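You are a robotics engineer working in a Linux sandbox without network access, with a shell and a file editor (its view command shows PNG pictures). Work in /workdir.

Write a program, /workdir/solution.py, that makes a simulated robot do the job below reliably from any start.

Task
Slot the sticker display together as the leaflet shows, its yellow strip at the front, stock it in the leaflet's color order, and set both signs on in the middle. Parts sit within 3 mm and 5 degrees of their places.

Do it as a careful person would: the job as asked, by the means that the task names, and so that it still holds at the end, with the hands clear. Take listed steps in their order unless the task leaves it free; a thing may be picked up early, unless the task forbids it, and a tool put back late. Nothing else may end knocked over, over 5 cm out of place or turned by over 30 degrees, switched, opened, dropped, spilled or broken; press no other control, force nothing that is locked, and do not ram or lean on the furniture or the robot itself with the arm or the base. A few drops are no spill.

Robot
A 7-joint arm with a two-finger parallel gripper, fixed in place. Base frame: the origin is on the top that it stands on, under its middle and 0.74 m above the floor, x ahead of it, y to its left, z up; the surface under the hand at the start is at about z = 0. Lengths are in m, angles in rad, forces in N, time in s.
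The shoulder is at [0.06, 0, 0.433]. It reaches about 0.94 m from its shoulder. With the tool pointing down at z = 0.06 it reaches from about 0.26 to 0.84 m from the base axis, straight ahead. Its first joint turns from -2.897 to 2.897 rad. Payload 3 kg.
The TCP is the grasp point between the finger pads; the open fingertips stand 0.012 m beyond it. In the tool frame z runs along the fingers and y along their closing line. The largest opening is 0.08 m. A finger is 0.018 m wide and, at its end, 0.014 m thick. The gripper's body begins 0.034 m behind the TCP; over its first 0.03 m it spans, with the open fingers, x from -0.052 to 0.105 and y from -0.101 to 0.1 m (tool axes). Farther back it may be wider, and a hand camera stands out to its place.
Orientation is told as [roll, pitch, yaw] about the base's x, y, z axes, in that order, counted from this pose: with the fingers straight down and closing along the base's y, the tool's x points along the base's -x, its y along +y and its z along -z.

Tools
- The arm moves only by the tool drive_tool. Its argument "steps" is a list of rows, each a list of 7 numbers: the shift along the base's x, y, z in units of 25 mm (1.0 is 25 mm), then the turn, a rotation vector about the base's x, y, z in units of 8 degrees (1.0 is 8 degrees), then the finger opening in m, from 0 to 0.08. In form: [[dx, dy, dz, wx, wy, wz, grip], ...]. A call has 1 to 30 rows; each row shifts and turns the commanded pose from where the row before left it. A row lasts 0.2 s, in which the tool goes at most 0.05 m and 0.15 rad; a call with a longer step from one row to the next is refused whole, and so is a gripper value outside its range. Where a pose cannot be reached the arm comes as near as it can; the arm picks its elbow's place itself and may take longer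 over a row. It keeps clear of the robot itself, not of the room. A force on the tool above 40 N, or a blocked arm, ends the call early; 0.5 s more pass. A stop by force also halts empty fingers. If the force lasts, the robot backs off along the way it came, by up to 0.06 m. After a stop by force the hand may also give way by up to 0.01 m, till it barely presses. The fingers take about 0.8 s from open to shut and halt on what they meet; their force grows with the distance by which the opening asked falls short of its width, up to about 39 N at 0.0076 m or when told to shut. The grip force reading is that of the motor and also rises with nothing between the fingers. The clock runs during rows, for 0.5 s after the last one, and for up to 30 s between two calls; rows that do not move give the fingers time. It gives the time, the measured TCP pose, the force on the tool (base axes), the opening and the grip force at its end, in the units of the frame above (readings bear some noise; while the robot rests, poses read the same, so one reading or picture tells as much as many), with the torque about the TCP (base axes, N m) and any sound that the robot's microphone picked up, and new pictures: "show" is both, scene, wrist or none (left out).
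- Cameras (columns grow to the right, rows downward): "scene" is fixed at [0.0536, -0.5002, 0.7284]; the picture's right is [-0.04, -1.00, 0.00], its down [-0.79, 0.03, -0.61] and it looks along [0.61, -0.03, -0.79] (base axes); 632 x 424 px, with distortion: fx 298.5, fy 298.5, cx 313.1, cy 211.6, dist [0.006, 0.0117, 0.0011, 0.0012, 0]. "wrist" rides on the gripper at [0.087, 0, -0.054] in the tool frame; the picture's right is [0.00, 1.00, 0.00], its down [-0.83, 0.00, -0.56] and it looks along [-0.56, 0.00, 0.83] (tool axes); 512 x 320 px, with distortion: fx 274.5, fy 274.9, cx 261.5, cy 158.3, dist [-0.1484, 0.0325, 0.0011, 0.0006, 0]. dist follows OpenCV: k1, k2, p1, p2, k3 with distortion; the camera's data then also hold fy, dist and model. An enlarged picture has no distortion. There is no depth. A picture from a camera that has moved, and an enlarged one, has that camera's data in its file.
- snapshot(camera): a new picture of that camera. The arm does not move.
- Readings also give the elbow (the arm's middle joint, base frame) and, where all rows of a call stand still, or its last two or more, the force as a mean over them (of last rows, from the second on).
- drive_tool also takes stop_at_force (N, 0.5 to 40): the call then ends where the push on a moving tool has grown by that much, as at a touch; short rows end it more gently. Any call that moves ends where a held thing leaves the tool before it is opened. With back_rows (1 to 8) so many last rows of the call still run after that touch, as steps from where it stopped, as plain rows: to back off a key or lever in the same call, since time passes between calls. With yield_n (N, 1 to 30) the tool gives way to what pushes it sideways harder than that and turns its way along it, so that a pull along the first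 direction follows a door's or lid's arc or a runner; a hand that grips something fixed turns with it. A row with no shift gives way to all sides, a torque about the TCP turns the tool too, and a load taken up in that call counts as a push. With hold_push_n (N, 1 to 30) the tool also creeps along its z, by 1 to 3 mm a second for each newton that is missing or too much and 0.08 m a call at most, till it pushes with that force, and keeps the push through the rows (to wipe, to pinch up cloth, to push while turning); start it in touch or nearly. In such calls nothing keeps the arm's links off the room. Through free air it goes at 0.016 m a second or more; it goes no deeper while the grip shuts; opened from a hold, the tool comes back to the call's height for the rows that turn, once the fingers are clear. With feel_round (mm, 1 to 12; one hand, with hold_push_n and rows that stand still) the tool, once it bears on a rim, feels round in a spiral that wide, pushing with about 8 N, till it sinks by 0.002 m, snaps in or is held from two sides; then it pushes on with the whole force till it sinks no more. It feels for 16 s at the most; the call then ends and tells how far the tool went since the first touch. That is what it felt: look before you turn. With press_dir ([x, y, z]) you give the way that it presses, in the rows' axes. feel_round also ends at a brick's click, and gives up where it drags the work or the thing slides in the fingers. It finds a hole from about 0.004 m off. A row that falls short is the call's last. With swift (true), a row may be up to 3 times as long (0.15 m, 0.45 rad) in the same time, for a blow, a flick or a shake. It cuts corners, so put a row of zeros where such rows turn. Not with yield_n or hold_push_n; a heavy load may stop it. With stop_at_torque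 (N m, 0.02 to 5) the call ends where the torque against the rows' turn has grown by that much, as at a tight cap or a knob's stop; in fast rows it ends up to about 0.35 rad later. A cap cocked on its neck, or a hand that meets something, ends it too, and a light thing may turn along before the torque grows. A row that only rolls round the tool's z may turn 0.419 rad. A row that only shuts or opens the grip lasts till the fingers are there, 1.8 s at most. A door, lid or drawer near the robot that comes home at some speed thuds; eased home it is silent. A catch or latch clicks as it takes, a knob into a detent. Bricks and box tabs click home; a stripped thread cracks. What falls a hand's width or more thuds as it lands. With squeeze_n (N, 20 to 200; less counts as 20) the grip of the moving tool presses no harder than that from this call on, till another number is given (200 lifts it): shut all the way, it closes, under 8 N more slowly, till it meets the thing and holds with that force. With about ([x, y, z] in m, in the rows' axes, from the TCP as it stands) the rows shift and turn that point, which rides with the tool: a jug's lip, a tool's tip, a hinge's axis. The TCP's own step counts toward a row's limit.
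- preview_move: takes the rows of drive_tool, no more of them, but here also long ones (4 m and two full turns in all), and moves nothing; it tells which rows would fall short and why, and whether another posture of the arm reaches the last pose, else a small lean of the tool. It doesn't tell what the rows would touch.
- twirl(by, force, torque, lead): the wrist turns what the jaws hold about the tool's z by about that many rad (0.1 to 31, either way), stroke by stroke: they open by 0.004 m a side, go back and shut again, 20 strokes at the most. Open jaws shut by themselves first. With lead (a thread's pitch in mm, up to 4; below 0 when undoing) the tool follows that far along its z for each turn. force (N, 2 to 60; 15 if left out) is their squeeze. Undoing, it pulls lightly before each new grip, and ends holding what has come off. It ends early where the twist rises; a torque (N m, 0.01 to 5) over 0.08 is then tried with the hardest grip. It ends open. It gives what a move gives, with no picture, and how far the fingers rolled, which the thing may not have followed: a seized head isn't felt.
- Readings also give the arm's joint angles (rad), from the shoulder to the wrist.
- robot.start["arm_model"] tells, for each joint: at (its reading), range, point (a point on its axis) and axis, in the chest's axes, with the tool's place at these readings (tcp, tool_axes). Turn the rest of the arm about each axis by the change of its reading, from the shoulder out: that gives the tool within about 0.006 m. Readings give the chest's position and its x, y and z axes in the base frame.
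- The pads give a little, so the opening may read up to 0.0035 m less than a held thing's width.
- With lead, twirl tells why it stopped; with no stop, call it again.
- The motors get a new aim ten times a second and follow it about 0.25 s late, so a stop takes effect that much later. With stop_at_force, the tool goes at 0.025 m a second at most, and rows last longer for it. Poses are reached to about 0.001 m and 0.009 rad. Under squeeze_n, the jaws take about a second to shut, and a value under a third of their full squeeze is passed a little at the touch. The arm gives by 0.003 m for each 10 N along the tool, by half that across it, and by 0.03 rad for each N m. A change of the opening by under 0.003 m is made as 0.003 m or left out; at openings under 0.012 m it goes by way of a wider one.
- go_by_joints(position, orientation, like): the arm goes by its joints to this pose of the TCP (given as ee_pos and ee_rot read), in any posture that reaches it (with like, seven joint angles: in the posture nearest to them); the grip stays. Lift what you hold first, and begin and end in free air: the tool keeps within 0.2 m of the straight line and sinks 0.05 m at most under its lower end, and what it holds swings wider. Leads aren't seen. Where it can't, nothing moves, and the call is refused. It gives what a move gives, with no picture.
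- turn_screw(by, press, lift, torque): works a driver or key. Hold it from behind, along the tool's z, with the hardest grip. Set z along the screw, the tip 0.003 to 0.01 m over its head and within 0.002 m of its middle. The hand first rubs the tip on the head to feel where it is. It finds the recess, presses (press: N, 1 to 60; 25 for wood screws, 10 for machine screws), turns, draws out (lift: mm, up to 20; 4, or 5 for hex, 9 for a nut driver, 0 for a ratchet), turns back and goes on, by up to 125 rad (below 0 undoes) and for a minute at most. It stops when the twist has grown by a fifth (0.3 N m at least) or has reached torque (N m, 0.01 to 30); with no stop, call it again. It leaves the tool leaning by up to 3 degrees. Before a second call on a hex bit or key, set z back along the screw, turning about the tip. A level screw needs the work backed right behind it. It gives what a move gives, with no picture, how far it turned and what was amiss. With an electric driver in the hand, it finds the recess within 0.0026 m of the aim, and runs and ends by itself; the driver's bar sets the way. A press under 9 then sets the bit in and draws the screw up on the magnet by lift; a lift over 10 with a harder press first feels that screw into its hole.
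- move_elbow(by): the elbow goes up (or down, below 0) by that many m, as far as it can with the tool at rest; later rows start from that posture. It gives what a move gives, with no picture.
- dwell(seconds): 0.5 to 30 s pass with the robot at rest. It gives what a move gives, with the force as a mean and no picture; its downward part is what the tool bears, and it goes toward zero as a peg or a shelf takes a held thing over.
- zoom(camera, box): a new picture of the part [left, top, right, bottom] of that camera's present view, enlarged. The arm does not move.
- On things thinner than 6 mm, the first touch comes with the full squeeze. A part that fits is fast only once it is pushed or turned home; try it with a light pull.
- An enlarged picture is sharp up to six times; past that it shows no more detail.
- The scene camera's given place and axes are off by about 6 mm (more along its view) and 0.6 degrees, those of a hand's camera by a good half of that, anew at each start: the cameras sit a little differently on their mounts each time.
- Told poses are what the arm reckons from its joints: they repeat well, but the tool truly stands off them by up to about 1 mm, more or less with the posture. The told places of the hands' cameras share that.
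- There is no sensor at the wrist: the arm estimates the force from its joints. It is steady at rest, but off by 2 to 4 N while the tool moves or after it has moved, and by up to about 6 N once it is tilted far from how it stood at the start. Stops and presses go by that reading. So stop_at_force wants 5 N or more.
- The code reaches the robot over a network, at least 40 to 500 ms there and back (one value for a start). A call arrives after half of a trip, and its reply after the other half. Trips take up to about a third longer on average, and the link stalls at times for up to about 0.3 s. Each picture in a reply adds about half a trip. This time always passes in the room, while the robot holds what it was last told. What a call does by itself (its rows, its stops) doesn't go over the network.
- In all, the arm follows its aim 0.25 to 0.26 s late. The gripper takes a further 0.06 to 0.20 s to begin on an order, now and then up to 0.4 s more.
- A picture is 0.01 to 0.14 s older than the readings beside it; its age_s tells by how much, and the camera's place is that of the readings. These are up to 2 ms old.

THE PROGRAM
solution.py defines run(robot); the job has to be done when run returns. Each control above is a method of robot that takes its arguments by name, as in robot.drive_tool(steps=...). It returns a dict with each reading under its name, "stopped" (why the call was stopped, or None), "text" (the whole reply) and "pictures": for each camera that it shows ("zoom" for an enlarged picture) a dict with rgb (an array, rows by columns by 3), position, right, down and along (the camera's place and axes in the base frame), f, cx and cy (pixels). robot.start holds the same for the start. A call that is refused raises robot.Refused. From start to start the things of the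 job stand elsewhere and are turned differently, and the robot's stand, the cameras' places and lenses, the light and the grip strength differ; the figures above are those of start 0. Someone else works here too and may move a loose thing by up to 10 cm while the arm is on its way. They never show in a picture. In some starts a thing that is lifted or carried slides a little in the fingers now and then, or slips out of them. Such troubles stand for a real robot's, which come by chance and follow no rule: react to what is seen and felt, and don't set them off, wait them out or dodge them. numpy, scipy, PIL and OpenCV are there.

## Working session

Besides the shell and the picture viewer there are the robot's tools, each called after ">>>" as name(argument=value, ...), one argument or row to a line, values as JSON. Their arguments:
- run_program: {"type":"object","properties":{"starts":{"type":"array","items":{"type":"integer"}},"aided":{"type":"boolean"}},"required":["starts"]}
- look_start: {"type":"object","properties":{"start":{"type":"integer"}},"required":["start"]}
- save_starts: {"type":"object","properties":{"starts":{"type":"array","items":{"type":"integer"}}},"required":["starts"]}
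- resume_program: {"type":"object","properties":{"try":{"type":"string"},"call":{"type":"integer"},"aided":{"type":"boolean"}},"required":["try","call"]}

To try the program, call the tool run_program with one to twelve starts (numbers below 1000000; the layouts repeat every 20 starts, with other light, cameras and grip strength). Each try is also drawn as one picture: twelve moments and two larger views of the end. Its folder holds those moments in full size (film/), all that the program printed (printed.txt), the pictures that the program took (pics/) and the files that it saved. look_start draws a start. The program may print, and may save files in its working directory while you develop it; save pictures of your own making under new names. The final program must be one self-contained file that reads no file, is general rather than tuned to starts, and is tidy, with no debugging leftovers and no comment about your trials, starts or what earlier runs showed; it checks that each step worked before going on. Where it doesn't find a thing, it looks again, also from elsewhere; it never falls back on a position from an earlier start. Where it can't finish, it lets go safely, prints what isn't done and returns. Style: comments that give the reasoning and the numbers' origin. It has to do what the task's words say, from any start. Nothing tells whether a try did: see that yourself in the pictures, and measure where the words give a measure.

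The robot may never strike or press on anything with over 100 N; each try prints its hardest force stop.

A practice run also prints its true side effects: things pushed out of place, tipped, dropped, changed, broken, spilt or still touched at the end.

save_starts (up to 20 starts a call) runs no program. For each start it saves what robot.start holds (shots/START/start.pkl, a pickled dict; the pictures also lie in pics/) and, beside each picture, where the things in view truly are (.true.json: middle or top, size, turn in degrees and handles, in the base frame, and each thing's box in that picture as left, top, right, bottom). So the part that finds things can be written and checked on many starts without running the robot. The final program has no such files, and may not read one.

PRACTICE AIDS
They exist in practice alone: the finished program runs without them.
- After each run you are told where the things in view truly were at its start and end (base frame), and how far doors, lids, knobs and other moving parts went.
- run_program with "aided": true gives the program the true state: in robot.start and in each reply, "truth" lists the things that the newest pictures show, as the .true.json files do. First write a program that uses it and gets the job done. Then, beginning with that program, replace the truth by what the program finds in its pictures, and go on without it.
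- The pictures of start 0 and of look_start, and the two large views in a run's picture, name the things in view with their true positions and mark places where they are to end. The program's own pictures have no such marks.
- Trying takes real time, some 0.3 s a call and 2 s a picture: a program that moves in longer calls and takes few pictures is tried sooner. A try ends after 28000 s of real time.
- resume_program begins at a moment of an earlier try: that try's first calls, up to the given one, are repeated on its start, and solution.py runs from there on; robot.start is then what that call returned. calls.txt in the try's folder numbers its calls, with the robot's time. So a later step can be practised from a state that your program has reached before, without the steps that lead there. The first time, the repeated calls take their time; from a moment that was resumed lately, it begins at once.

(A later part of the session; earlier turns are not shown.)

```bash
cd /workdir && cat src/50_bench.py
```

```text
# ----------------------------------------------------------------------------
# The bench: what is known to be where, and moving and looking without touching it
# ----------------------------------------------------------------------------

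WHOLE = (0, 0, 512, 320)          # the hand camera's whole picture,
PAST_FINGERS = (64, 0, 448, 240)  # and the part that the fingers leave free
CLOSE_UP = (128, 40, 384, 200)
# A find's merit is its colours' agreement plus the share of its edges found, so 2 at best.
SURE, GOOD, LIKELY, POOR = 1.3, 1.1, 0.9, 0.65
# The median colours of the mat, the base and the leaflet, in the palette's terms.
USUAL = {"mat": (63, 80, 103), "wood": (170, 134, 90), "white": (147, 147, 140)}


def within(centre, radius, floor):
    """That floor, cut down to a disc."""
    return lambda points: np.where(np.linalg.norm((points - centre)[..., :2], axis=-1) < radius, floor(points), np.nan)


class BareMat:
    """A map of where the mat has been seen bare. The signs' stands are known by this alone."""
    CELL = 0.005

    def __init__(self, mat):
        self.mat = mat
        self.corner = mat.shape.corners[0, :2] + self.CELL / 2
        self.votes = np.zeros(np.round(mat.shape.size[:2] / self.CELL).astype(int))

    def points(self, cells):
        return apply(self.mat.pose, np.c_[self.corner + self.CELL * cells, np.zeros(len(cells))])

    def cells(self, points):
        cells = np.round((apply(inverse(self.mat.pose), points)[..., :2] - self.corner) / self.CELL).astype(int)
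        return tuple(np.moveaxis(np.clip(cells, 0, np.array(self.votes.shape) - 1), -1, 0))

    def add(self, view, things):
        cells = np.argwhere(np.isfinite(self.votes))
        pixels = view.project(self.points(cells))
        shown = view.shows(pixels, 2)
        x, y = pixels[shown].astype(int).T
        hidden = np.any([np.isfinite(view.shadow(thing)[y // 2, x // 2]) for thing in things + [view.hand]], axis=0)
        self.votes[tuple(cells[shown].T)] += (2 * view.likeness("mat")[y, x] - 1) * ~hidden

    def free_poses(self, shape, resting, things, appeal):
        """For every 30 degrees, the four best poses in this stance on bare mat. Each comes with its
        merit: its room (m) plus the appeal of its spot."""
        free = self.votes > 0
        free[[0, -1]] = free[:, [0, -1]] = False
        for thing in things:
            free[self.cells(apply(thing.pose, thing.shape.skin))] = False
        distance = distance_transform_edt(free) * self.CELL
        spots = self.points(2 * np.argwhere(free[::2, ::2]))
        body = np.r_[shape.corners, shape.corners[0] + shape.size * scatter(30, 3)]
        poses = []
        for yaw in range(0, 360, 30):
            turned = turn(EZ, yaw * DEG) @ resting
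            room = distance[self.cells(spots[:, None] + apply(turned, body))].min(1)
            merit = np.where(room > 0.009, np.minimum(room, 0.04) + appeal(spots), -np.inf)
            for _ in range(4):
                if np.isfinite(merit.max(initial=-np.inf)):
                    spot = spots[merit.argmax()]
                    poses.append((frame(spot) @ turned, merit.max()))
                    merit[np.linalg.norm(spots - spot, axis=1) < 0.08] = -np.inf
        return poses


class Obstacles:
    """The skins of some things, as one cloud of points."""
    FAR = 0.02

    def __init__(self, things):
        skins = [apply(thing.pose, thing.shape.skin) for thing in things]
        self.things, self.points = things, np.concatenate(skins)
        self.owners = np.repeat(np.arange(len(things)), [len(skin) for skin in skins])

    def distances(self, pose, blocks):
        """How far each thing is from these blocks, given in this frame. FAR stands for more."""
        points = apply(inverse(pose), self.points)
        near = ((points > blocks[:, 0].min(0) - self.FAR) & (points < blocks[:, 1].max(0) + self.FAR)).all(1)
        distances = np.full(len(self.things), self.FAR)
        np.minimum.at(distances, self.owners[near], distances_to_blocks(points[near], blocks))
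        return distances


class Bench:
    def __init__(self, robot):
        self.robot, self.arm = robot, Arm(robot)
        self.camera = Camera()
        self.mount = inverse(self.arm.pose) @ View(robot.start["pictures"]["wrist"], self.camera).told
        self.sightings = []       # pairs of the tool's and the camera's told poses
        self.base, self.leaflet = Thing("base", base_shape()), Thing("leaflet", leaflet_shape())
        self.mat, self.table = Thing("mat", mat_shape()), Thing("table", table_shape())
        self.pedestal = Thing("pedestal", pedestal_shape(), np.eye(4))
        self.parts, self.holders = [], []
        self.bare = BareMat(self.mat)
        self.held, self.held_by, self.held_gap, self.taken_from = None, None, 0.0, None
        self.grasp = None         # the tool's pose in the held part's frame
        self.mishaps = []         # tool poses at which a step went wrong
        self.unseen = 0.305       # how high a thing may be that stands unseen: at first, a leaning A3 sheet

    def things(self, *but):
        return [t for t in [self.pedestal, self.base, self.leaflet] + self.holders + self.parts
                if t.pose is not None and t not in but]

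    def backdrop(self, *but):
        return self.things(*but) + [self.table] * (self.table.pose is not None)

    @property
    def level(self):
        """The mat's top."""
        return self.base.pose[2, 3] - BASE_HEIGHT * MM

    @property
    def ceiling(self):
        """The hand travels above all that is loose."""
        return max([self.unseen] + [part.top + 0.02 for part in self.parts
                                    if not (part.pose is None or part.placed or part is self.held)])

    @property
    def facing(self):
        """The heading of the display's x, in degrees; a look from its front goes 90 more."""
        return heading(self.base.pose[:3, 0]) / DEG

    def on_mat(self, points, margin=0.0):
        return (abs(apply(inverse(self.mat.pose), points)[..., :2]) < self.mat.shape.size[:2] / 2 + margin).all(-1)

    # ---- clearances

    def headroom(self, tool, gap):
        """How far the hand is above the mat or the table. All but the fingers are known less well, by 4 mm."""
        corners = apply(tool, [corners_of(*block) for block in hand_blocks(gap)])
        floor = 0.0 if self.mat.pose is None else self.level - MAT_HEIGHT * MM * ~self.on_mat(corners, 0.01)
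        return ((corners[..., 2] - floor).min(1) - 0.004 * (np.arange(len(corners)) >= 8)).min()

    def is_free(self, tool, obstacles):
        """Whether the hand and its load have 15 mm all round at this pose."""
        bodies = [(tool, hand_blocks(max(self.arm.gap, self.arm.grip)))]
        if self.held:
            bodies.append((tool @ inverse(self.grasp), self.held.shape.corners[None, [0, -1]]))
        return all(obstacles.distances(*body).min() > 0.015 for body in bodies)

    def underside(self, tool):
        """The height of the lowest point of the hand or its load."""
        heights = lowest(tool, hand_blocks(OPEN))
        if self.held:
            heights = np.r_[heights, lowest(tool @ inverse(self.grasp), self.held.shape.corners[None, [0, -1]])]
        return heights.min()

    def aloft(self, tool, extra=0.0):
        """This pose, raised if need be till the hand and its load are above the ceiling."""
        for _ in range(2):
            tool = self.arm.chain.eased(shift(z=max(0, self.ceiling + extra - self.underside(tool))) @ tool)
        return tool

    def column(self, tool, height):
        """Poses on the way straight up from this one."""
        return [self.arm.chain.eased(shift(z=z) @ tool) for z in np.linspace(0, height, 2 + int(height / 0.02))[1:]]

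    # ---- moving

    def lowered(self, poses, obstacles, first, last):
        """A way across that has been let down as far as there is room, so that a load that slips has no far fall.
        It rises and falls only once, and keeps above the first and the last height at its ends."""
        heights = []
        for tool in poses:
            drop, most = 0.0, self.underside(tool) - self.level - 0.028     # the signs' stands are 20 mm high
            while drop < most and self.is_free(shift(z=-min(drop + 0.012, most)) @ tool, obstacles):
                drop = min(drop + 0.012, most)
            heights.append(tool[2, 3] - drop)
        heights = maximum_filter1d([first, *heights, last], 3)[1:-1]
        heights = np.minimum(np.maximum.accumulate(heights), np.maximum.accumulate(heights[::-1])[::-1])
        return [self.arm.chain.eased(shift(z=z - tool[2, 3]) @ tool) for z, tool in zip(heights, poses)]

    def route(self, goal):
        """A path through free air: up, across and down. None if there is none."""
        arm, obstacles = self.arm, Obstacles(self.things(self.held))
        for extra, detour in itertools.product((0, 0.04, 0.09, 0.2), (False, True)):
            up, over = self.aloft(arm.pose, extra), self.aloft(goal, extra)
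            across = arm.chain.swing(up, over, 0.02)
            if detour:      # by way of an easy pose: upright, at middle reach
                middle = across[len(across) // 2]
                via = tool_pose(0.55 * unit(middle[:3, 3] * [1, 1, 0]) + middle[2, 3] * EZ, yaw=yaw_of(middle))
                across = arm.chain.swing(up, via, 0.02) + arm.chain.swing(via, over, 0.02)
            across = [self.aloft(T) for T in across]
            if not all(self.is_free(T, obstacles) for T in across if min(apart(T, up)[0], apart(T, over)[0]) > 0.03):
                continue
            ways = [[up] + across]
            if self.held and all(part.pose is not None for part in self.parts):
                ways.insert(0, self.lowered(ways[0], obstacles, arm.pose[2, 3], goal[2, 3]))
            for way in ways:
                if arm.chain.solve(way + [goal], 0.03)[1].all():
                    rise, fall = (self.column(end, (top - end)[2, 3]) for end, top in ((arm.pose, way[0]), (goal, way[-1])))
                    return rise + way[1:] + fall[::-1] + [goal]
        return None

    def move(self, path, **options):
        """Follows a path that should be free."""
        stopped = self.arm.follow(path, **options)
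        self.check_hold()
        distance, angle = apart(self.arm.pose, path[-1])
        if distance > 0.004 or angle > 0.04:
            raise Trouble(f"the arm fell {distance / MM:.0f} mm and {angle / DEG:.0f} degrees short ({stopped})")

    def travel(self, goal):
        path = self.route(goal)
        if path is None:
            raise Trouble("there is no free way to where the hand should go")
        self.move(path, pace=0.03 if self.held else 0.045)

    def unwind(self):
        """Row by row, the arm's first and third joints can wind up against each other till one meets its stop.
        High over the middle of its reach there is room to undo that."""
        if abs(self.arm.reading["joint angles"][2]) > 0.9 and not self.held:
            self.arm.follow(self.route(tool_pose((0.55, 0, 0.45))) or [self.arm.pose])
            if self.arm.pose[2, 3] > 0.44:
                self.arm.unwind()

    def check_hold(self):
        if self.held:
            self.held.pose = self.arm.pose @ inverse(self.grasp)
            if self.arm.gap < 0.5 * self.held_gap:
                self.lose(self.held)
                raise Trouble("it slipped out of the fingers")

    def lose(self, part):
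        part.last_seen, part.pose, part.placed = part.middle * [1, 1, 0] + 0.03 * EZ, None, False
        part.may_lie = True
        if part is self.held:
            self.held = None

    # ---- looking

    def snap(self, box=WHOLE):
        picture = self.robot.zoom(camera="wrist", box=list(box))["pictures"]["zoom"]
        view = View(picture, self.camera, Thing("hand", fingers_shape(round(self.arm.gap / MM * 2) / 2)))
        self.sightings.append((self.arm.told, view.told))
        # The hand settles by up to 0.5 mm after a move's last reading; the camera's place is newer.
        view.hand.pose = self.arm.pose = view.told @ inverse(self.mount)
        self.check_hold()
        return view

    def look_at(self, point, azimuth, elevation, distance, box=PAST_FINGERS):
        """A view of a point, from as near the given direction (degrees) as the arm can manage; or None."""
        # The box's middle lies this far off the optical axis (row 158, 275 px a radian).
        dip = ((box[1] + box[3]) / 2 - 158) / 275
        options = sorted(itertools.product(range(-150, 181, 30), (elevation, 56, 75, 88), (0, 0.08)),
                         key=lambda o: abs(o[0]) + 2 * abs(o[1] - elevation) + 300 * o[2])
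        tools = []
        for swerve, steep, farther in options:
            eye = frame(point) @ turn(EZ, (azimuth + swerve + 90) * DEG) @ turn(EX, (90 + steep) * DEG)
            tools.append(eye @ shift(z=-distance - farther) @ turn(EX, dip) @ inverse(self.mount))
        self.unwind()
        obstacles = Obstacles(self.things(self.held))
        for tool, reached in zip(tools, self.arm.chain.solve(tools, 0.15)[1]):
            fit_for_it = reached and np.allclose(tool, self.aloft(tool))
            if fit_for_it and all(self.is_free(T, obstacles) for T in [tool] + self.column(tool, 0.2)):
                if path := self.route(tool):
                    self.arm.follow(path)
                    return self.snap(box)
        return None

    def find_base(self):
        """Looks where the scene camera sees the mat, then all over the arm's reach."""
        scene = View(self.robot.zoom(camera="scene", box=[0, 0, 632, 424])["pictures"]["zoom"], Camera())
        blue = scene.on_level(np.argwhere(scene.bluest())[:, ::-1], 0.0)
        blue = blue[(abs(np.linalg.norm(blue, axis=1) - 0.6) < 0.35) & (blue[:, 0] > 0.15)]
        spots = [np.median(blue, axis=0)] if len(blue) > 200 else []
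        spots += [apply(turn(EZ, angle * DEG), 0.55 * EX) for angle in (0, -30, 30, -60, 60)]
        for spot in spots:
            view = self.look_at(spot, heading(spot) / DEG, 75, 0.5, WHOLE)
            if view and view.bluest().mean() > 0.05:
                self.camera.gain = np.median(view.rgb[view.bluest()], axis=0) / USUAL["mat"]
                # The table and the floor are wooden, too, so the search keeps to the mat.
                sides = ConvexHull(view.on_level(np.argwhere(view.bluest())[:, ::-1], 0.0)[:, :2]).equations
                merit, pose = search(self.base, [view], [], [stance(self.base.shape, np.eye(4))], lambda points: np.where(
                    (points[..., :2] @ sides[:, :2].T + sides[:, 2] < 0).all(-1), 0.008, np.nan), 0.008)
                if merit > SURE:
                    self.base.pose = frame(pose[:3, 3]) @ turn(EZ, heading(pose[:3, 0]))
                    return view
        raise Trouble("the base was not found")

    def balance(self, views):
        """The three large things serve as a colour chart, but for channels that the camera cuts off."""
        chart = (self.mat, self.base, self.leaflet)
        shown = np.array([np.median(np.concatenate([
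            view.rgb[::2, ::2][np.isfinite(view.shadow(thing)) & (view.likeness(thing.shape.colour)[::2, ::2] > 0.5)]
            for view in views]), axis=0) for thing in chart])
        self.camera.gain = np.average(shown / [USUAL[thing.shape.colour] for thing in chart], 0, shown < 245)

    def calibrate(self, views):
        """The base stands still, so views of it from several sides tell how the camera sits on the hand."""
        # The camera's told place is the tool's plus the mount, which turns with the hand, plus up to 1 mm that doesn't.
        tools, eyes = np.transpose(self.sightings, (1, 0, 2, 3))
        system = np.r_[np.c_[np.concatenate(tools[:, :3, :3]), np.tile(np.eye(3), (len(tools), 1))], 0.3 * np.eye(6)[3:]]
        mount, self.arm.offset = np.linalg.lstsq(system, np.r_[(eyes - tools)[:, :3, 3].ravel(), 0, 0, 0], None)[0].reshape(2, 3)
        self.mount = frame(mount, Rotation.from_matrix((inverse(tools) @ eyes)[:, :3, :3]).mean().as_matrix())
        for view in views:
            view.hand.pose = view.told @ inverse(self.mount)
        loose = [0.004] * 3 + [0.007] * 3       # twice what the robot's maker gives
        spread = [0.01, 0.01, 0.01, 0, 0, 0.03]
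        fit([self.base], views, self.things(self.base), self.base.pose, spread, (12, 9, 6, 4, 3), loose)
        share, _ = fit([self.base], views, self.things(self.base), self.base.pose, spread, (14, 9, 5, 3, 2, 2), loose, True)
        if share < 0.6:
            raise Trouble("the views of the base do not agree")

    def around(self, x, y, z=0.0):
        return apply(self.base.pose, (x, y, z))

    def sweep(self, turned=0):
        """Views that take in the mat and a margin round it: from the front, and toward both ends."""
        views = []
        for x, azimuth, elevation in ((-0.2, 60, 78), (-0.12, 90, 65), (0.16, 90, 72), (0.27, 0, 62), (0.3, 130, 80)):
            views.append(self.look_at(self.around(x, 0.03), self.facing + azimuth + turned, elevation, 0.44))
        return [view for view in views if view]

    def survey(self):
        views = [self.find_base()] + self.sweep()
        self.calibrate(views)
        for azimuth in (90, 0, 180, 270):
            views += filter(None, [self.look_at(self.around(0, 0.1), self.facing + azimuth, 56, 0.5, WHOLE)])
            for thing, leaning, lean, slack in ((self.mat, 0, 0, 0.003), (self.leaflet, -30, 0.05, 0.007)):
                if thing.pose is None:
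                    merit, pose = search(thing, views, self.things(), [stance(thing.shape, turn(EX, leaning * DEG))],
                                         within(self.base.middle, 0.6, lambda points: self.level - slack / 2), slack, lean)
                    thing.pose = pose if merit > LIKELY else None
            if self.mat.pose is not None and self.leaflet.pose is not None:
                break
        else:
            raise Trouble("the mat or the leaflet was not found")
        self.mat.pose = self.table.pose = frame([*self.mat.pose[:2, 3], self.level]) @ turn(EZ, heading(self.mat.pose[:3, 0]))
        self.balance(views)
        self.unseen = 0.135       # the tallest part stands 0.111 m high
        close = [self.look_at(self.base.middle, self.facing + azimuth, elevation, 0.28, WHOLE)
                 for azimuth, elevation in ((90, 50), (0, 80), (-90, 70))]
        views += filter(None, close)
        self.calibrate(views)
        return views

    def read_leaflet(self):
        """The colours in the leaflet's view from above: rows from the front, columns from the left."""
        cells = np.array([[PLAN_MIDDLE + PLAN_SCALE * np.array([(column - 1) * BOX_PITCH + dx, 0, (row - 1) * 24.5 + dz])
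                           for dx in (-12, -4, 4, 12) for dz in (-2, 2)] for row in range(3) for column in range(3)]) * MM
        azimuth = heading(self.leaflet.pose[:3, 1]) / DEG
        votes = np.zeros((9, 9))
        for swerve, elevation in ((0, 65), (-40, 75), (40, 56), (0, 85)):
            view = self.look_at(apply(self.leaflet.pose, PLAN_MIDDLE * MM), azimuth + swerve, elevation, 0.33, (160, 60, 352, 180))
            if view:
                sheet = Thing("leaflet", self.leaflet.shape, self.leaflet.pose)
                fit([sheet], [view], self.things(self.leaflet), sheet.pose, [0.003] * 3 + [0.005] * 3, (8, 5, 3, 2))
                points = apply(sheet.pose, cells.reshape(-1, 3))
                pixels = view.project(points)
                seen = view.shows(pixels, 1)
                for thing in self.things(self.leaflet):
                    seen &= np.isinf(thing.hit(view.pose[:3, 3], view.rays(pixels)))
                x, y = np.round(pixels * seen[:, None]).astype(int).T
                votes += np.transpose([(view.likeness(c)[y, x] * seen).reshape(9, -1).mean(1) for c in BOX_COLOURS])
                cell, colour = linear_sum_assignment(-votes)
                # One cell may be hidden: it takes the colour that is left.
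                if (votes[cell, colour] > 0.4).sum() >= 8:
                    return np.array(BOX_COLOURS)[colour].reshape(3, 3)
        raise Trouble("the leaflet's colour order could not be read")

    def floor(self, points):
        """The height of what a loose part rests on here: the table, the mat or the base."""
        on_base = (abs(apply(inverse(self.base.pose), points)[..., :2]) < self.base.shape.size[:2] / 2).all(-1)
        height = self.level + MM * (BASE_HEIGHT * on_base - MAT_HEIGHT * ~self.on_mat(points))
        return np.where(self.on_mat(points, 0.2), height, np.nan)

    def tell_from_twin(self, part, views):
        """Turns a pose into its twin if the views say so. Returns whether they leave no doubt."""
        if part.twin is None or not part.may_lie:
            return True
        poses, others = np.array([part.pose, part.pose @ part.twin]), self.backdrop(part)
        if part.holes:      # proof is a quarter of their rims
            rims = [np.concatenate([edge_offsets(view, Thing("holes", part.holes, pose), others, 3)[2] for view in views])
                    for pose in poses]
            proofs = np.array([((abs(rim) < 2).sum() + 3) / (len(rim) + 10) for rim in rims]) / 0.25
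        else:               # proof is half a box's white ring, or both of a rail's notches
            proofs = sum(Evidence(view, part.shape, others).weigh(poses, 600)[0] for view in views) / (270 * MM ** 2)
        if np.ptp(proofs) > 1:
            part.pose = poses[proofs.argmax()]
        return np.ptp(proofs) > 1

    def haunt(self, part):
        """The floor on which a part is sought: all of it, or that round where it was last seen."""
        return self.floor if part.last_seen is None else within(part.last_seen, 0.25, self.floor)

    def settle(self, part, pose, views):
        """Takes a find in one of the part's stances as its pose."""
        part.pose, part.last_seen = pose, None
        if not (part.carrier and part.upright):     # a stand may raise a sign; else the floor pins the depth
            part.pose = shift(z=self.floor(part.middle) - part.bottom) @ pose
            fit([part], views, self.backdrop(part), frame(part.middle), [0.004, 0.004, 0, 0, 0, 0.03], (5, 3, 2, 2))

    def seek(self, part, views, least=LIKELY, stances=None):
        """Searches these views for a loose part, and keeps its pose if the find has that much merit."""
        merit, pose = search(part, views, self.backdrop(part), stances or part.stances, self.haunt(part))
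        if merit > least:
            self.settle(part, pose, views)
            # From afar, the small sign covers too few pixels to be sure of.
            part.in_doubt = not (self.tell_from_twin(part, views) and part.upright and merit > SURE and part.shape.size[0] > 0.04)
        return merit > least

    def stray_colour(self, part, views):
        """The spots at which these views show the part's colour though no known thing accounts for it."""
        spots = [np.zeros((0, 3))]
        for view in views:
            patch = (Evidence(view, part.shape, self.backdrop()).votes[0] > 0.5).astype(np.uint8)
            pixels = 2 * np.argwhere(cv2.erode(patch, np.ones((5, 5), np.uint8))[::2, ::2])[:, ::-1]
            spots.append(view.on_level(pixels, self.level + 0.02))
        spots = np.concatenate(spots)
        return spots[np.isfinite(self.haunt(part)(spots))]

    def study(self, part, spot):
        """Looks closely, from three sides, at a part that may lie anyhow near this spot, or lean on something.
        Returns whether it was made out."""
        looks = [self.look_at(spot, heading(spot) / DEG + swerve, 60, 0.28, CLOSE_UP) for swerve in (0, 120, -120)]
        return self.judge(part, spot, [view for view in looks if view])

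    def judge(self, part, spot, views):
        """Plain resting is the likeliest, so any other pose has to fit the views clearly better."""
        others, floor = self.backdrop(part), within(spot, 0.1, self.floor)
        resting, pose = search(part, views, others, part.stances, floor)
        finds = [(GOOD, None)]
        if part.pose is not None and views:
            finds.append((refine(part, views, others, frame(part.shape.middle), [0.002] * 3 + [0.02] * 3, [0.005] * 3 + [0.1] * 3),
                          part.pose))
        if max(resting, finds[-1][0]) < 1.6:
            finds.append(search(part, views, others, part.stances, lambda points: floor(points) + 0.03, 0.035, tumbled=True))
        merit, part.pose = max(finds, key=lambda find: find[0])
        if resting > max(merit - 0.1, GOOD):
            self.settle(part, pose, views)
        if part.pose is not None:
            self.tell_from_twin(part, views)
        part.in_doubt, part.last_seen = False, part.last_seen if part.pose is None else None
        return part.pose is not None

    def find_parts(self, views):
        """Sure finds come first, and the larger of two look-alikes before the smaller, lest one take the other's place."""
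        parts = sorted(self.parts, key=lambda part: -len(part.shape.specks) * part.shape.speck_area)
        for turned in (0, 60):
            views = views if not turned else self.sweep(turned)
            for sure, part in itertools.product((True, False), parts):
                if part.pose is None:
                    self.seek(part, views, *((SURE, part.stances[:1]) if sure else ()))
            for view in views:
                self.bare.add(view, self.things())
            if all(part.pose is not None for part in parts):
                break
        for part in parts:
            if part.holder and part.pose is not None:
                part.holder.pose = frame([*part.pose[:2, 3], self.level]) @ turn(EZ, heading(part.pose[:3, 0]))
                self.holders.append(part.holder)
```

```bash
cd /workdir && cat src/60_job.py
```

```text
# ----------------------------------------------------------------------------
# The job
# ----------------------------------------------------------------------------

TOUCH = 6           # N; the force reading wanders by up to 4 while the arm moves
SEATED = 0.004      # half the shortest way in (a slot's 8 mm): a part that touches lower than this is home
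TIME_ALLOWED = 2100 # s, three times what the job takes


class Job(Bench):
    def __init__(self, robot):
        super().__init__(robot)
        self.structure, self.stock, (small, header) = frame_parts(), boxes(), signs()
        small.carrier, header.carrier = self.structure[4], self.structure[7]
        self.sequence = self.structure + [small, *self.stock.values(), header]
        self.parts = list(self.sequence)

    # ---- keeping track

    def refit(self, part, view):
        """Brings a resting part's pose up to date, if the view bears that out. Returns the merit."""
        before = part.pose
        merit = refine(part, [view], self.backdrop(part), inverse(part.pose) @ frame(part.middle),
                       [0.002, 0.002, 0, 0, 0, 0.03], [0.008, 0.008, 0, 0, 0, 0.12])
        part.pose = part.pose if merit > GOOD else before
        return merit

    def track(self, part, view, exactly=True):
        """Checks a resting part against a view. Returns whether it is there, or None if the view can't tell."""
        if not view.shows(view.project(apply(part.pose, part.shape.corners))).any():
            return None
        match, seen = agreement(part, [view], self.backdrop(part))
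        if seen < 0.4:
            return None
        if match > 0.4 and not exactly or self.refit(part, view) > GOOD:
            return True
        return None if match > 0 else False

    def notice(self, view):
        """Checks the loose parts against a view: someone may have moved one, out of sight or into it."""
        for part in self.parts:
            if part.pose is None or part.placed or part is self.held:
                continue
            distance = np.linalg.norm((part.middle - self.arm.pose[:3, 3])[:2])
            there = self.track(part, view, distance < 0.13)
            if there is False:
                self.lose(part)
            elif there is None and distance < 0.25:
                if (np.linalg.norm(self.stray_colour(part, [view]) - part.middle, axis=1) < 0.13).sum() > 100:
                    self.seek(part, [view], SURE, part.stances[:1])
        for part in self.parts:
            if part.pose is None:
                self.seek(part, [view], SURE)
        self.bare.add(view, self.things())

    def make_out(self, part, views):
        """Whether these views show the part for sure, or else a close look at the largest patch of its colour does."""
        if self.seek(part, views, SURE):
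            return True
        spots = self.stray_colour(part, views)
        if len(spots) < 10:
            return False
        spots = spots[::1 + len(spots) // 200]
        company = np.linalg.norm(spots[:, None] - spots, axis=2) < 0.04
        return self.study(part, spots[company[company.sum(1).argmax()]].mean(0))

    def find(self, part):
        """Looks round where the part was last seen, then all over the mat."""
        part.may_lie = True
        for azimuth in (0, 120, 240) if part.last_seen is not None else ():
            view = self.look_at(part.last_seen, heading(part.last_seen) / DEG + azimuth, 75, 0.38)
            if view and self.make_out(part, [view]):
                return
        part.last_seen = None
        if not any(self.make_out(part, self.sweep(turned)) for turned in (0, 60)):
            raise Trouble(f"the {part.name} was not found")

    def sight_display(self, view):
        """Refits the base together with what is on it, as the arm's reckoning differs from pose to pose.
        Returns False if it had to be searched for."""
        group = [self.base] + [part for part in self.parts if part.placed]
        seats = [inverse(self.base.pose) @ thing.pose for thing in group]

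        def fits(view):
            spread = [0.0015, 0.0015, 0.0005, 0.0005, 0.0005, 0.005]
            return fit(group, [view], self.backdrop(*group), self.base.pose, spread, (5, 3, 2, 2))[0] > 0.5

        if fits(view):
            return True
        for azimuth in (90, 30, 150):
            view = self.look_at(self.base.middle, self.facing + azimuth, 70, 0.4)
            if view and fits(view):
                return False
            merit, pose = search(self.base, [view] if view else [], self.backdrop(*group), [stance(self.base.shape, np.eye(4))],
                                 within(self.base.middle, 0.25, lambda points: self.level))
            if merit > LIKELY:
                for thing, seat in zip(group, seats):
                    thing.pose = frame([*pose[:2, 3], self.base.pose[2, 3]]) @ turn(EZ, heading(pose[:3, 0])) @ seat
                if fits(view):
                    return False
        raise Trouble("the display is not where it was")

    def sight_held(self, view):
        """Finds how the part sits in the fingers: it can slide and swivel between the pads, but little else."""
        part = self.held
        merit = refine(part, [view], self.backdrop(part), self.grasp,
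                       [0.001, 0.0002, 0.0005, 0.003, 0.008, 0.003], [0.005, 0.0002, 0.005, 0.003, 0.08, 0.003],
                       [shift(z=-drop * MM) @ part.pose for drop in (5, 10, 15)]
                       + [self.arm.pose @ turn(EY, swivel * DEG) @ inverse(self.grasp) for swivel in (-5, 5)])
        self.grasp = inverse(part.pose) @ self.arm.pose
        return merit

    def inspect(self, part, views):
        """Whether the views bear out that the part is in its place."""
        before = part.pose
        if refine(part, views, self.backdrop(part), frame(part.shape.middle),
                  [0.001, 0.0007, 0.0005, 0.005, 0.005, 0.01], [0.005, 0.002, 0.005, 0.05, 0.05, 0.03]) < GOOD:
            part.pose = before
            return False
        self.tell_from_twin(part, views)
        return self.sits_right(part)

    def confirm(self, part, went_well):
        """Checks a part that has just been let go. The view from above may mislead,
        so it is enough only for a part that went straight in."""
        place, views = self.nearest_place(part), []
        seat = inverse(self.base.pose) @ shift(z=place[2, 3] - part.pose[2, 3]) @ part.pose
        for azimuth in (None, 50, 130):
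            view = self.snap() if azimuth is None else self.look_at(part.middle, self.facing + azimuth, 56, 0.26)
            if view and self.sight_display(view):
                views.append(view)
                part.pose = self.base.pose @ seat
                if (went_well or azimuth) and self.inspect(part, views):
                    return True
        part.in_doubt = True
        return False

    def places(self, part):
        """The poses in which the part is in its place."""
        place = self.base.pose @ shift(*np.array(part.place) * MM)
        if part.carrier and part.carrier.placed:    # a rail has some play in its notches
            place = place @ shift(y=apply(inverse(place), apply(part.carrier.pose, part.carrier.shape.size[2] * EZ))[1])
        return [place @ turn(EZ, angle * DEG) for angle in part.turns]

    def nearest_place(self, part):
        return min(self.places(part), key=lambda place: apart(place, part.pose)[1])

    def sits_right(self, part):
        """The task allows 3 mm and 5 degrees; a fifth of that is kept for the error of the measure."""
        middle = frame(part.shape.middle)
        distance, angle = apart(self.nearest_place(part) @ middle, part.pose @ middle)
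        return distance < 0.0024 and angle < 4 * DEG

    # ---- choosing what to do

    def parking(self, part, rests, needed):
        """Stops on bare mat. If the part has to make room for some hands, it may stay at those that do so."""
        def appeal(spots):
            """Easy reach, room for the hand beside the display, and not by the table's edge in front of it."""
            on_base = apply(inverse(self.base.pose), spots)
            cost = (np.maximum(0, abs(np.linalg.norm(spots, axis=1) - 0.56) - 0.1)
                    + np.maximum(0, 0.21 - np.linalg.norm(on_base, axis=1)) + 2 * np.maximum(0, -0.07 - on_base[:, 1]))
            if needed:
                nearest = np.min([np.linalg.norm((spots - tool[:3, 3])[:, :2], axis=1) for tool, _ in needed], axis=0)
                cost += 2.5 * np.maximum(0, 0.17 - nearest)
            return -0.2 * cost

        def makes_room(pose):
            points = apply(pose, part.shape.skin[::8])
            return all(distances_to_blocks(apply(inverse(tool), points), hand_blocks(gap)).min() > 0.015 for tool, gap in needed)

        return [Stop(pose, 0.4 - 10 * merit + 0.5 * apart(pose, part.pose)[0],
                     CARRY_PRICE * (k > 0) if needed is not None and makes_room(pose) else np.inf)
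                for k, resting in enumerate(rests)
                for pose, merit in self.bare.free_poses(part.shape, stance(part.shape, resting), self.things(part), appeal)]

    def in_holders(self, part):
        """Stops on end in the empty holders, for a fallen rail. It is put there at 5 degrees, so it leans a known way."""
        poses = [turn(EZ, yaw) @ turn(EX, lean * DEG) @ stance(part.shape, on_end)
                 for yaw, lean, on_end in itertools.product((0, np.pi), (-5, 5), ON_END)]
        return [Stop(other.holder.pose @ pose, 0.5, np.inf, "holder") for other in self.parts for pose in poses
                if other.holder in self.holders and (other.placed or other is part)]

    def plan(self, part, needed=None, pinned=()):
        """The next carry toward getting the part to its place, or only out of the way of some needed hands.
        It may be that of a neighbour that has to make room first. None if there is no way."""
        grasps = [self.held_by._replace(tool=self.grasp, width=self.held_gap + 0.001, roll=0)] if self.held else part.grasps
        stops = [Stop(place, 0, 0, "home") for place in self.places(part)] if needed is None else []
        carry = stops and Chains(self, part, grasps, stops, []).first_carry()
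        if carry and carry.price < 2 * CARRY_PRICE:     # no longer chain can be cheaper
            return carry
        stops += self.parking(part, [UPRIGHT] if part.upright else part.rests, needed)
        if part in self.structure[4:] and not part.upright and needed is None:
            stops += self.in_holders(part)
        carry = self.first_of_chain(part, grasps, stops, needed, pinned)
        if carry or part.upright or self.held:
            return carry
        # No grasp fits it squarely as it leans there. Let go on bare mat, it will lie flat.
        stops = [stop._replace(kind="dump") for stop in self.parking(part, [frame(axes=part.pose[:3, :3])], needed or [])]
        return self.first_of_chain(part, rough_grasps(part, self.floor(part.middle)), stops, needed, pinned)

    def first_of_chain(self, part, grasps, stops, needed, pinned):
        """Pinned parts stay where they are: they wait for this one, or can't be moved."""
        pinned = [*pinned, part]
        while grasps and stops:
            loose = [other for other in self.parts if not (other.placed or other in pinned or self.held or len(pinned) > 3)]
            carry = Chains(self, part, grasps, stops, loose).first_carry()
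            if not carry or not carry.blockers:
                return carry
            if first := self.plan(carry.blockers[0], (needed or []) + carry.hands, pinned):
                return first
            pinned.append(carry.blockers[0])
        return None

    # ---- taking and putting

    def make_sure_of(self, part):
        if part.pose is not None and part.in_doubt:
            spot = part.middle
            if not self.study(part, spot):
                part.last_seen = spot
        if part.pose is None:
            self.find(part)
        if part.in_doubt and not self.study(part, part.middle):
            raise Trouble(f"the {part.name} could not be made out")

    def approach(self, wanted):
        """Looks from above the grasp till the plan stands, and returns its first carry.
        None if the part turns out to be in its place."""
        self.unwind()
        for attempt in range(7):
            for part in self.parts:
                # What has gone from sight may now stand in the hand's way.
                if part is wanted or part.pose is None and part.last_seen is not None:
                    self.make_sure_of(part)
            if self.sits_right(wanted):
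                return None
            carry = self.plan(wanted)
            if carry is None:
                wanted.in_doubt = True
                raise Trouble(f"there is no way to grip the {wanted.name}")
            if carry.part.in_doubt:
                self.make_sure_of(carry.part)
                continue
            over = self.aloft(carry.grasp.over(carry.part.pose, 0.02))
            distance, angle = apart(self.arm.pose, over)
            self.arm.grip = carry.opening
            if attempt and distance < 0.03 and angle < 0.3:
                return carry
            self.travel(over)
            self.notice(self.snap())
        raise Trouble(f"the {wanted.name} does not keep still")

    def close_in(self, part, grasp):
        """Comes down till the fingertips are just over the part, and looks once more."""
        near = grasp.over(part.pose, 0.02)
        self.move(self.column(near, (self.arm.pose - near)[2, 3])[::-1] + [near], pace=0.03)
        view = self.snap()
        if agreement(part, [view], self.backdrop(part))[1] > 0.4 and self.refit(part, view) < POOR:
            part.in_doubt = True
        distance, angle = apart(near, grasp.over(part.pose, 0.02))
        if part.in_doubt or distance > 0.004 or angle > 4 * DEG:
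            raise Trouble("it is not where it was seen")

    def take(self, part, grasp):
        """Grips the part and lifts it."""
        arm, tool = self.arm, grasp.over(part.pose)
        try:
            thin = grasp.face is not None
            self.move([grasp.over(part.pose, 0.015), shift(z=0.002 * thin) @ tool], pace=0.005, stop_at_force=2 * TOUCH)
            if thin:    # every millimetre of the pads counts, so the fingertips feel for the floor
                arm.follow([shift(z=-0.003) @ tool], pace=0.001, stop_at_force=TOUCH)
            arm.set_grip(0.0, squeeze_n=200 if part.firm else 20)       # no limit, or the least that the gripper offers
            if not max(grasp.width - 0.0045, 0.0006) < arm.gap < grasp.width + 0.002:
                raise Trouble(f"the fingers closed to {arm.gap / MM:.0f} mm")
        except Trouble:
            self.mishaps.append(tool)
            part.in_doubt = True
            raise
        # The pads centre the part and square it; the rest of the hand's error stays in the grasp.
        self.grasp = grasp.tool @ twist(untwist(inverse(tool) @ arm.pose) * [1, 0, 1, 0, 1, 0])
        self.held, self.held_by, self.held_gap, self.taken_from = part, grasp, arm.gap, part.pose
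        self.move(self.column(arm.pose, 0.02), pace=0.008)
        # What stands by itself is better put back than carried with half the pads off it.
        if not (part.holder or part.carrier):
            self.sight_held(self.snap())
            if apart(self.grasp, grasp.tool)[0] > 0.007:
                self.set_down(self.taken_from, grasp.gap)
                raise Trouble("it slid in the fingers")

    def hover(self, pose):
        """Holds the part at this pose. Returns a view of what is below, and whether it shows the part for certain."""
        arm, over = self.arm, pose @ self.grasp
        if np.linalg.norm((arm.pose - over)[:2, 3]) < 0.01 and apart(arm.pose, over)[1] < 0.2:
            self.move([shift(z=max(0, (over - arm.pose)[2, 3])) @ arm.commanded, over], pace=0.01)
        else:
            self.travel(over)
        view = self.snap()
        return view, self.sight_held(view) > POOR

    def beside(self, goal, offsets):
        """The goal, moved by these frames about its own origin and along the display's axes."""
        site = frame(goal[:3, 3], self.base.pose[:3, :3])
        return site @ offsets @ inverse(site) @ goal

    def lower(self, goal, way, aside=(0, 0, 0), landed_at=None):
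        """Brings the held part down a way, so many mm aside, till it touches. If it has landed on something, it is
        lifted off that first. Returns how far it is above the goal."""
        lift, top = ([], np.inf) if landed_at is None else ([shift(z=0.002) @ self.arm.commanded], landed_at / MM + 2)
        path = self.beside(goal, shift(*np.multiply(aside, MM)) @ way.frames(top)) @ self.grasp
        self.arm.follow([*lift, *path], pace=0.005, stop_at_force=TOUCH)
        self.check_hold()
        return (self.held.pose - goal)[2, 3]

    def work_in(self, goal, way):
        """The tightest fits leave 0.4 mm a side, and the arm's aim has steps of 1 mm. So a part that lands on a rim
        is tried a little to one side. Returns how far it stayed above the goal: at first, and in the end."""
        aside, nudges = np.zeros(3), [sign * nudge for nudge in way.nudges for sign in (1, -1)]
        first = height = self.lower(goal, way)
        # A stop where there is no rim may be the force reading's own doing.
        tries = [aside] * int(min(abs(height / MM - rim) for rim in way.rims) > 2.5) + nudges
        while height > SEATED and tries:
            before, nudge = height, tries.pop(0)
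            height = self.lower(goal, way, aside + nudge, height)
            if height < before - 0.003:     # past one rim, on to the next
                aside, tries = aside + nudge, list(nudges)
        return first, height

    def insert(self, part, goal):
        """Brings the held part home, with a new look before each round of tries. Returns whether it went straight in."""
        seat = inverse(self.base.pose) @ goal
        for attempt in range(3):
            view, seen = self.hover(self.beside(self.base.pose @ seat, shift(z=0.012) @ part.way.frames()[0]))
            if not seen:
                raise Trouble("it is not seen in the fingers")
            if self.sight_display(view):
                first, last = self.work_in(self.nearest_place(part), part.way)
                if last <= SEATED:
                    return abs(first) < 0.0015 and not attempt
        self.mishaps.append(self.base.pose @ seat @ self.grasp)
        raise Trouble(f"the {part.name} does not go in")

    def set_down(self, goal, gap, way=STRAIGHT_DOWN):
        """Lowers the held part to a pose on the floor. It settles there, however it sat in the fingers."""
        part = self.held
        if not len(way.nudges):
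            self.lower(goal, way)
        elif self.work_in(goal, way)[1] > SEATED:
            self.mishaps.append(goal @ self.grasp)
            raise Trouble("it does not go into the holder")
        self.let_go(gap)
        part.pose = goal

    def let_go(self, gap):
        leaving, self.held = self.held_by.leaving(self.held.pose), None
        self.arm.set_grip(gap)
        off = leaving @ self.arm.commanded
        self.move([off] + self.column(off, 0.06), pace=0.015)

    def advance(self, wanted):
        """One carry toward getting this part into its place."""
        carry = self.approach(wanted)
        if carry is None:
            wanted.placed = True
            return
        part, grasp, goal, kind = carry.part, carry.grasp, carry.stop.pose, carry.stop.kind
        self.close_in(part, grasp)
        self.take(part, grasp)
        if kind == "home":
            went_well = self.insert(part, goal)
            self.let_go(grasp.gap)
            part.placed = self.confirm(part, went_well)
        else:
            view, seen = self.hover(shift(z=0.03) @ goal)
            self.notice(view)
            self.set_down(goal, grasp.gap, INTO_HOLDER if kind == "holder" else STRAIGHT_DOWN)
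            part.in_doubt = kind != "mat" or not seen

    def recover(self):
        """After a step that failed: leaves the hand empty and in free air."""
        arm = self.arm
        if not self.held:
            arm.set_grip(max(arm.grip, arm.gap + 0.008, 0.0122))
        arm.follow(self.column(arm.commanded, (self.aloft(arm.pose) - arm.pose)[2, 3]), pace=0.015)
        self.check_hold()
        if self.held:
            carry = self.plan(self.held, needed=[])
            goal = carry.stop.pose if carry else self.taken_from
            self.travel(shift(z=0.03) @ goal @ self.grasp)
            self.held.in_doubt = True
            self.set_down(goal, max(self.held_gap + 0.01, 0.0122))

    def see_to(self, part):
        """Tries till the part is in its place, or six tries have gone wrong."""
        reason, setbacks = "it does not sit right", 0
        for _ in range(14):
            if part.placed or setbacks == 6:
                break
            if self.arm.reading["time_s"] > TIME_ALLOWED:
                reason = "the time is up"
                break
            try:
                if self.held:
                    self.recover()
                self.advance(part)
            except Trouble as trouble:
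                reason, setbacks = str(trouble), setbacks + 1
                with contextlib.suppress(Trouble):
                    self.recover()
        if not part.placed:
            print(f"The {part.name} is given up for now: {reason}.")

    def review(self):
        """Looks the whole display over from two sides. A part in doubt gets views of its own."""
        views = [self.look_at(self.around(0, 0, 0.05), self.facing + azimuth, 56, 0.3) for azimuth in (55, 125)]
        views = [view for view in views if view and self.sight_display(view)]
        for part in self.parts:
            if part.placed and views and agreement(part, views, self.backdrop(part))[1] > 0.4:
                before = part.pose
                if self.inspect(part, views) or self.confirm(part, False):
                    continue
                if part in self.structure:      # the rest pins it by now
                    part.pose = before
                    print(f"The {part.name} may be out of its place.")
                else:
                    part.placed = False

    def prepare(self):
        """Finds everything, and lists the parts in the order of the leaflet's steps."""
        views = self.survey()
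        self.find_parts(views)
        order = self.read_leaflet()
        self.sequence[9:-1] = [assign(self.stock[order[row, column]], row, column) for row in range(3) for column in (2, 1, 0)]

    def assemble(self):
        for part in self.sequence:
            self.see_to(part)
            if part in self.structure and not part.placed:      # all that follows rests on it
                return
        self.review()
        for part in self.sequence:
            self.see_to(part)

    def withdraw(self):
        with contextlib.suppress(Trouble):
            self.recover()
            self.travel(self.aloft(self.arm.pose, 0.1))


def run(robot):
    job = Job(robot)
    try:
        job.prepare()
        job.assemble()
    except Trouble as trouble:
        print(f"Stopped: {trouble}.")
    job.withdraw()
    left = [part.name for part in job.sequence if not part.placed]
    print("Not in place: " + ", ".join(left) + "." if left else "The display is built, stocked and signed.")
```

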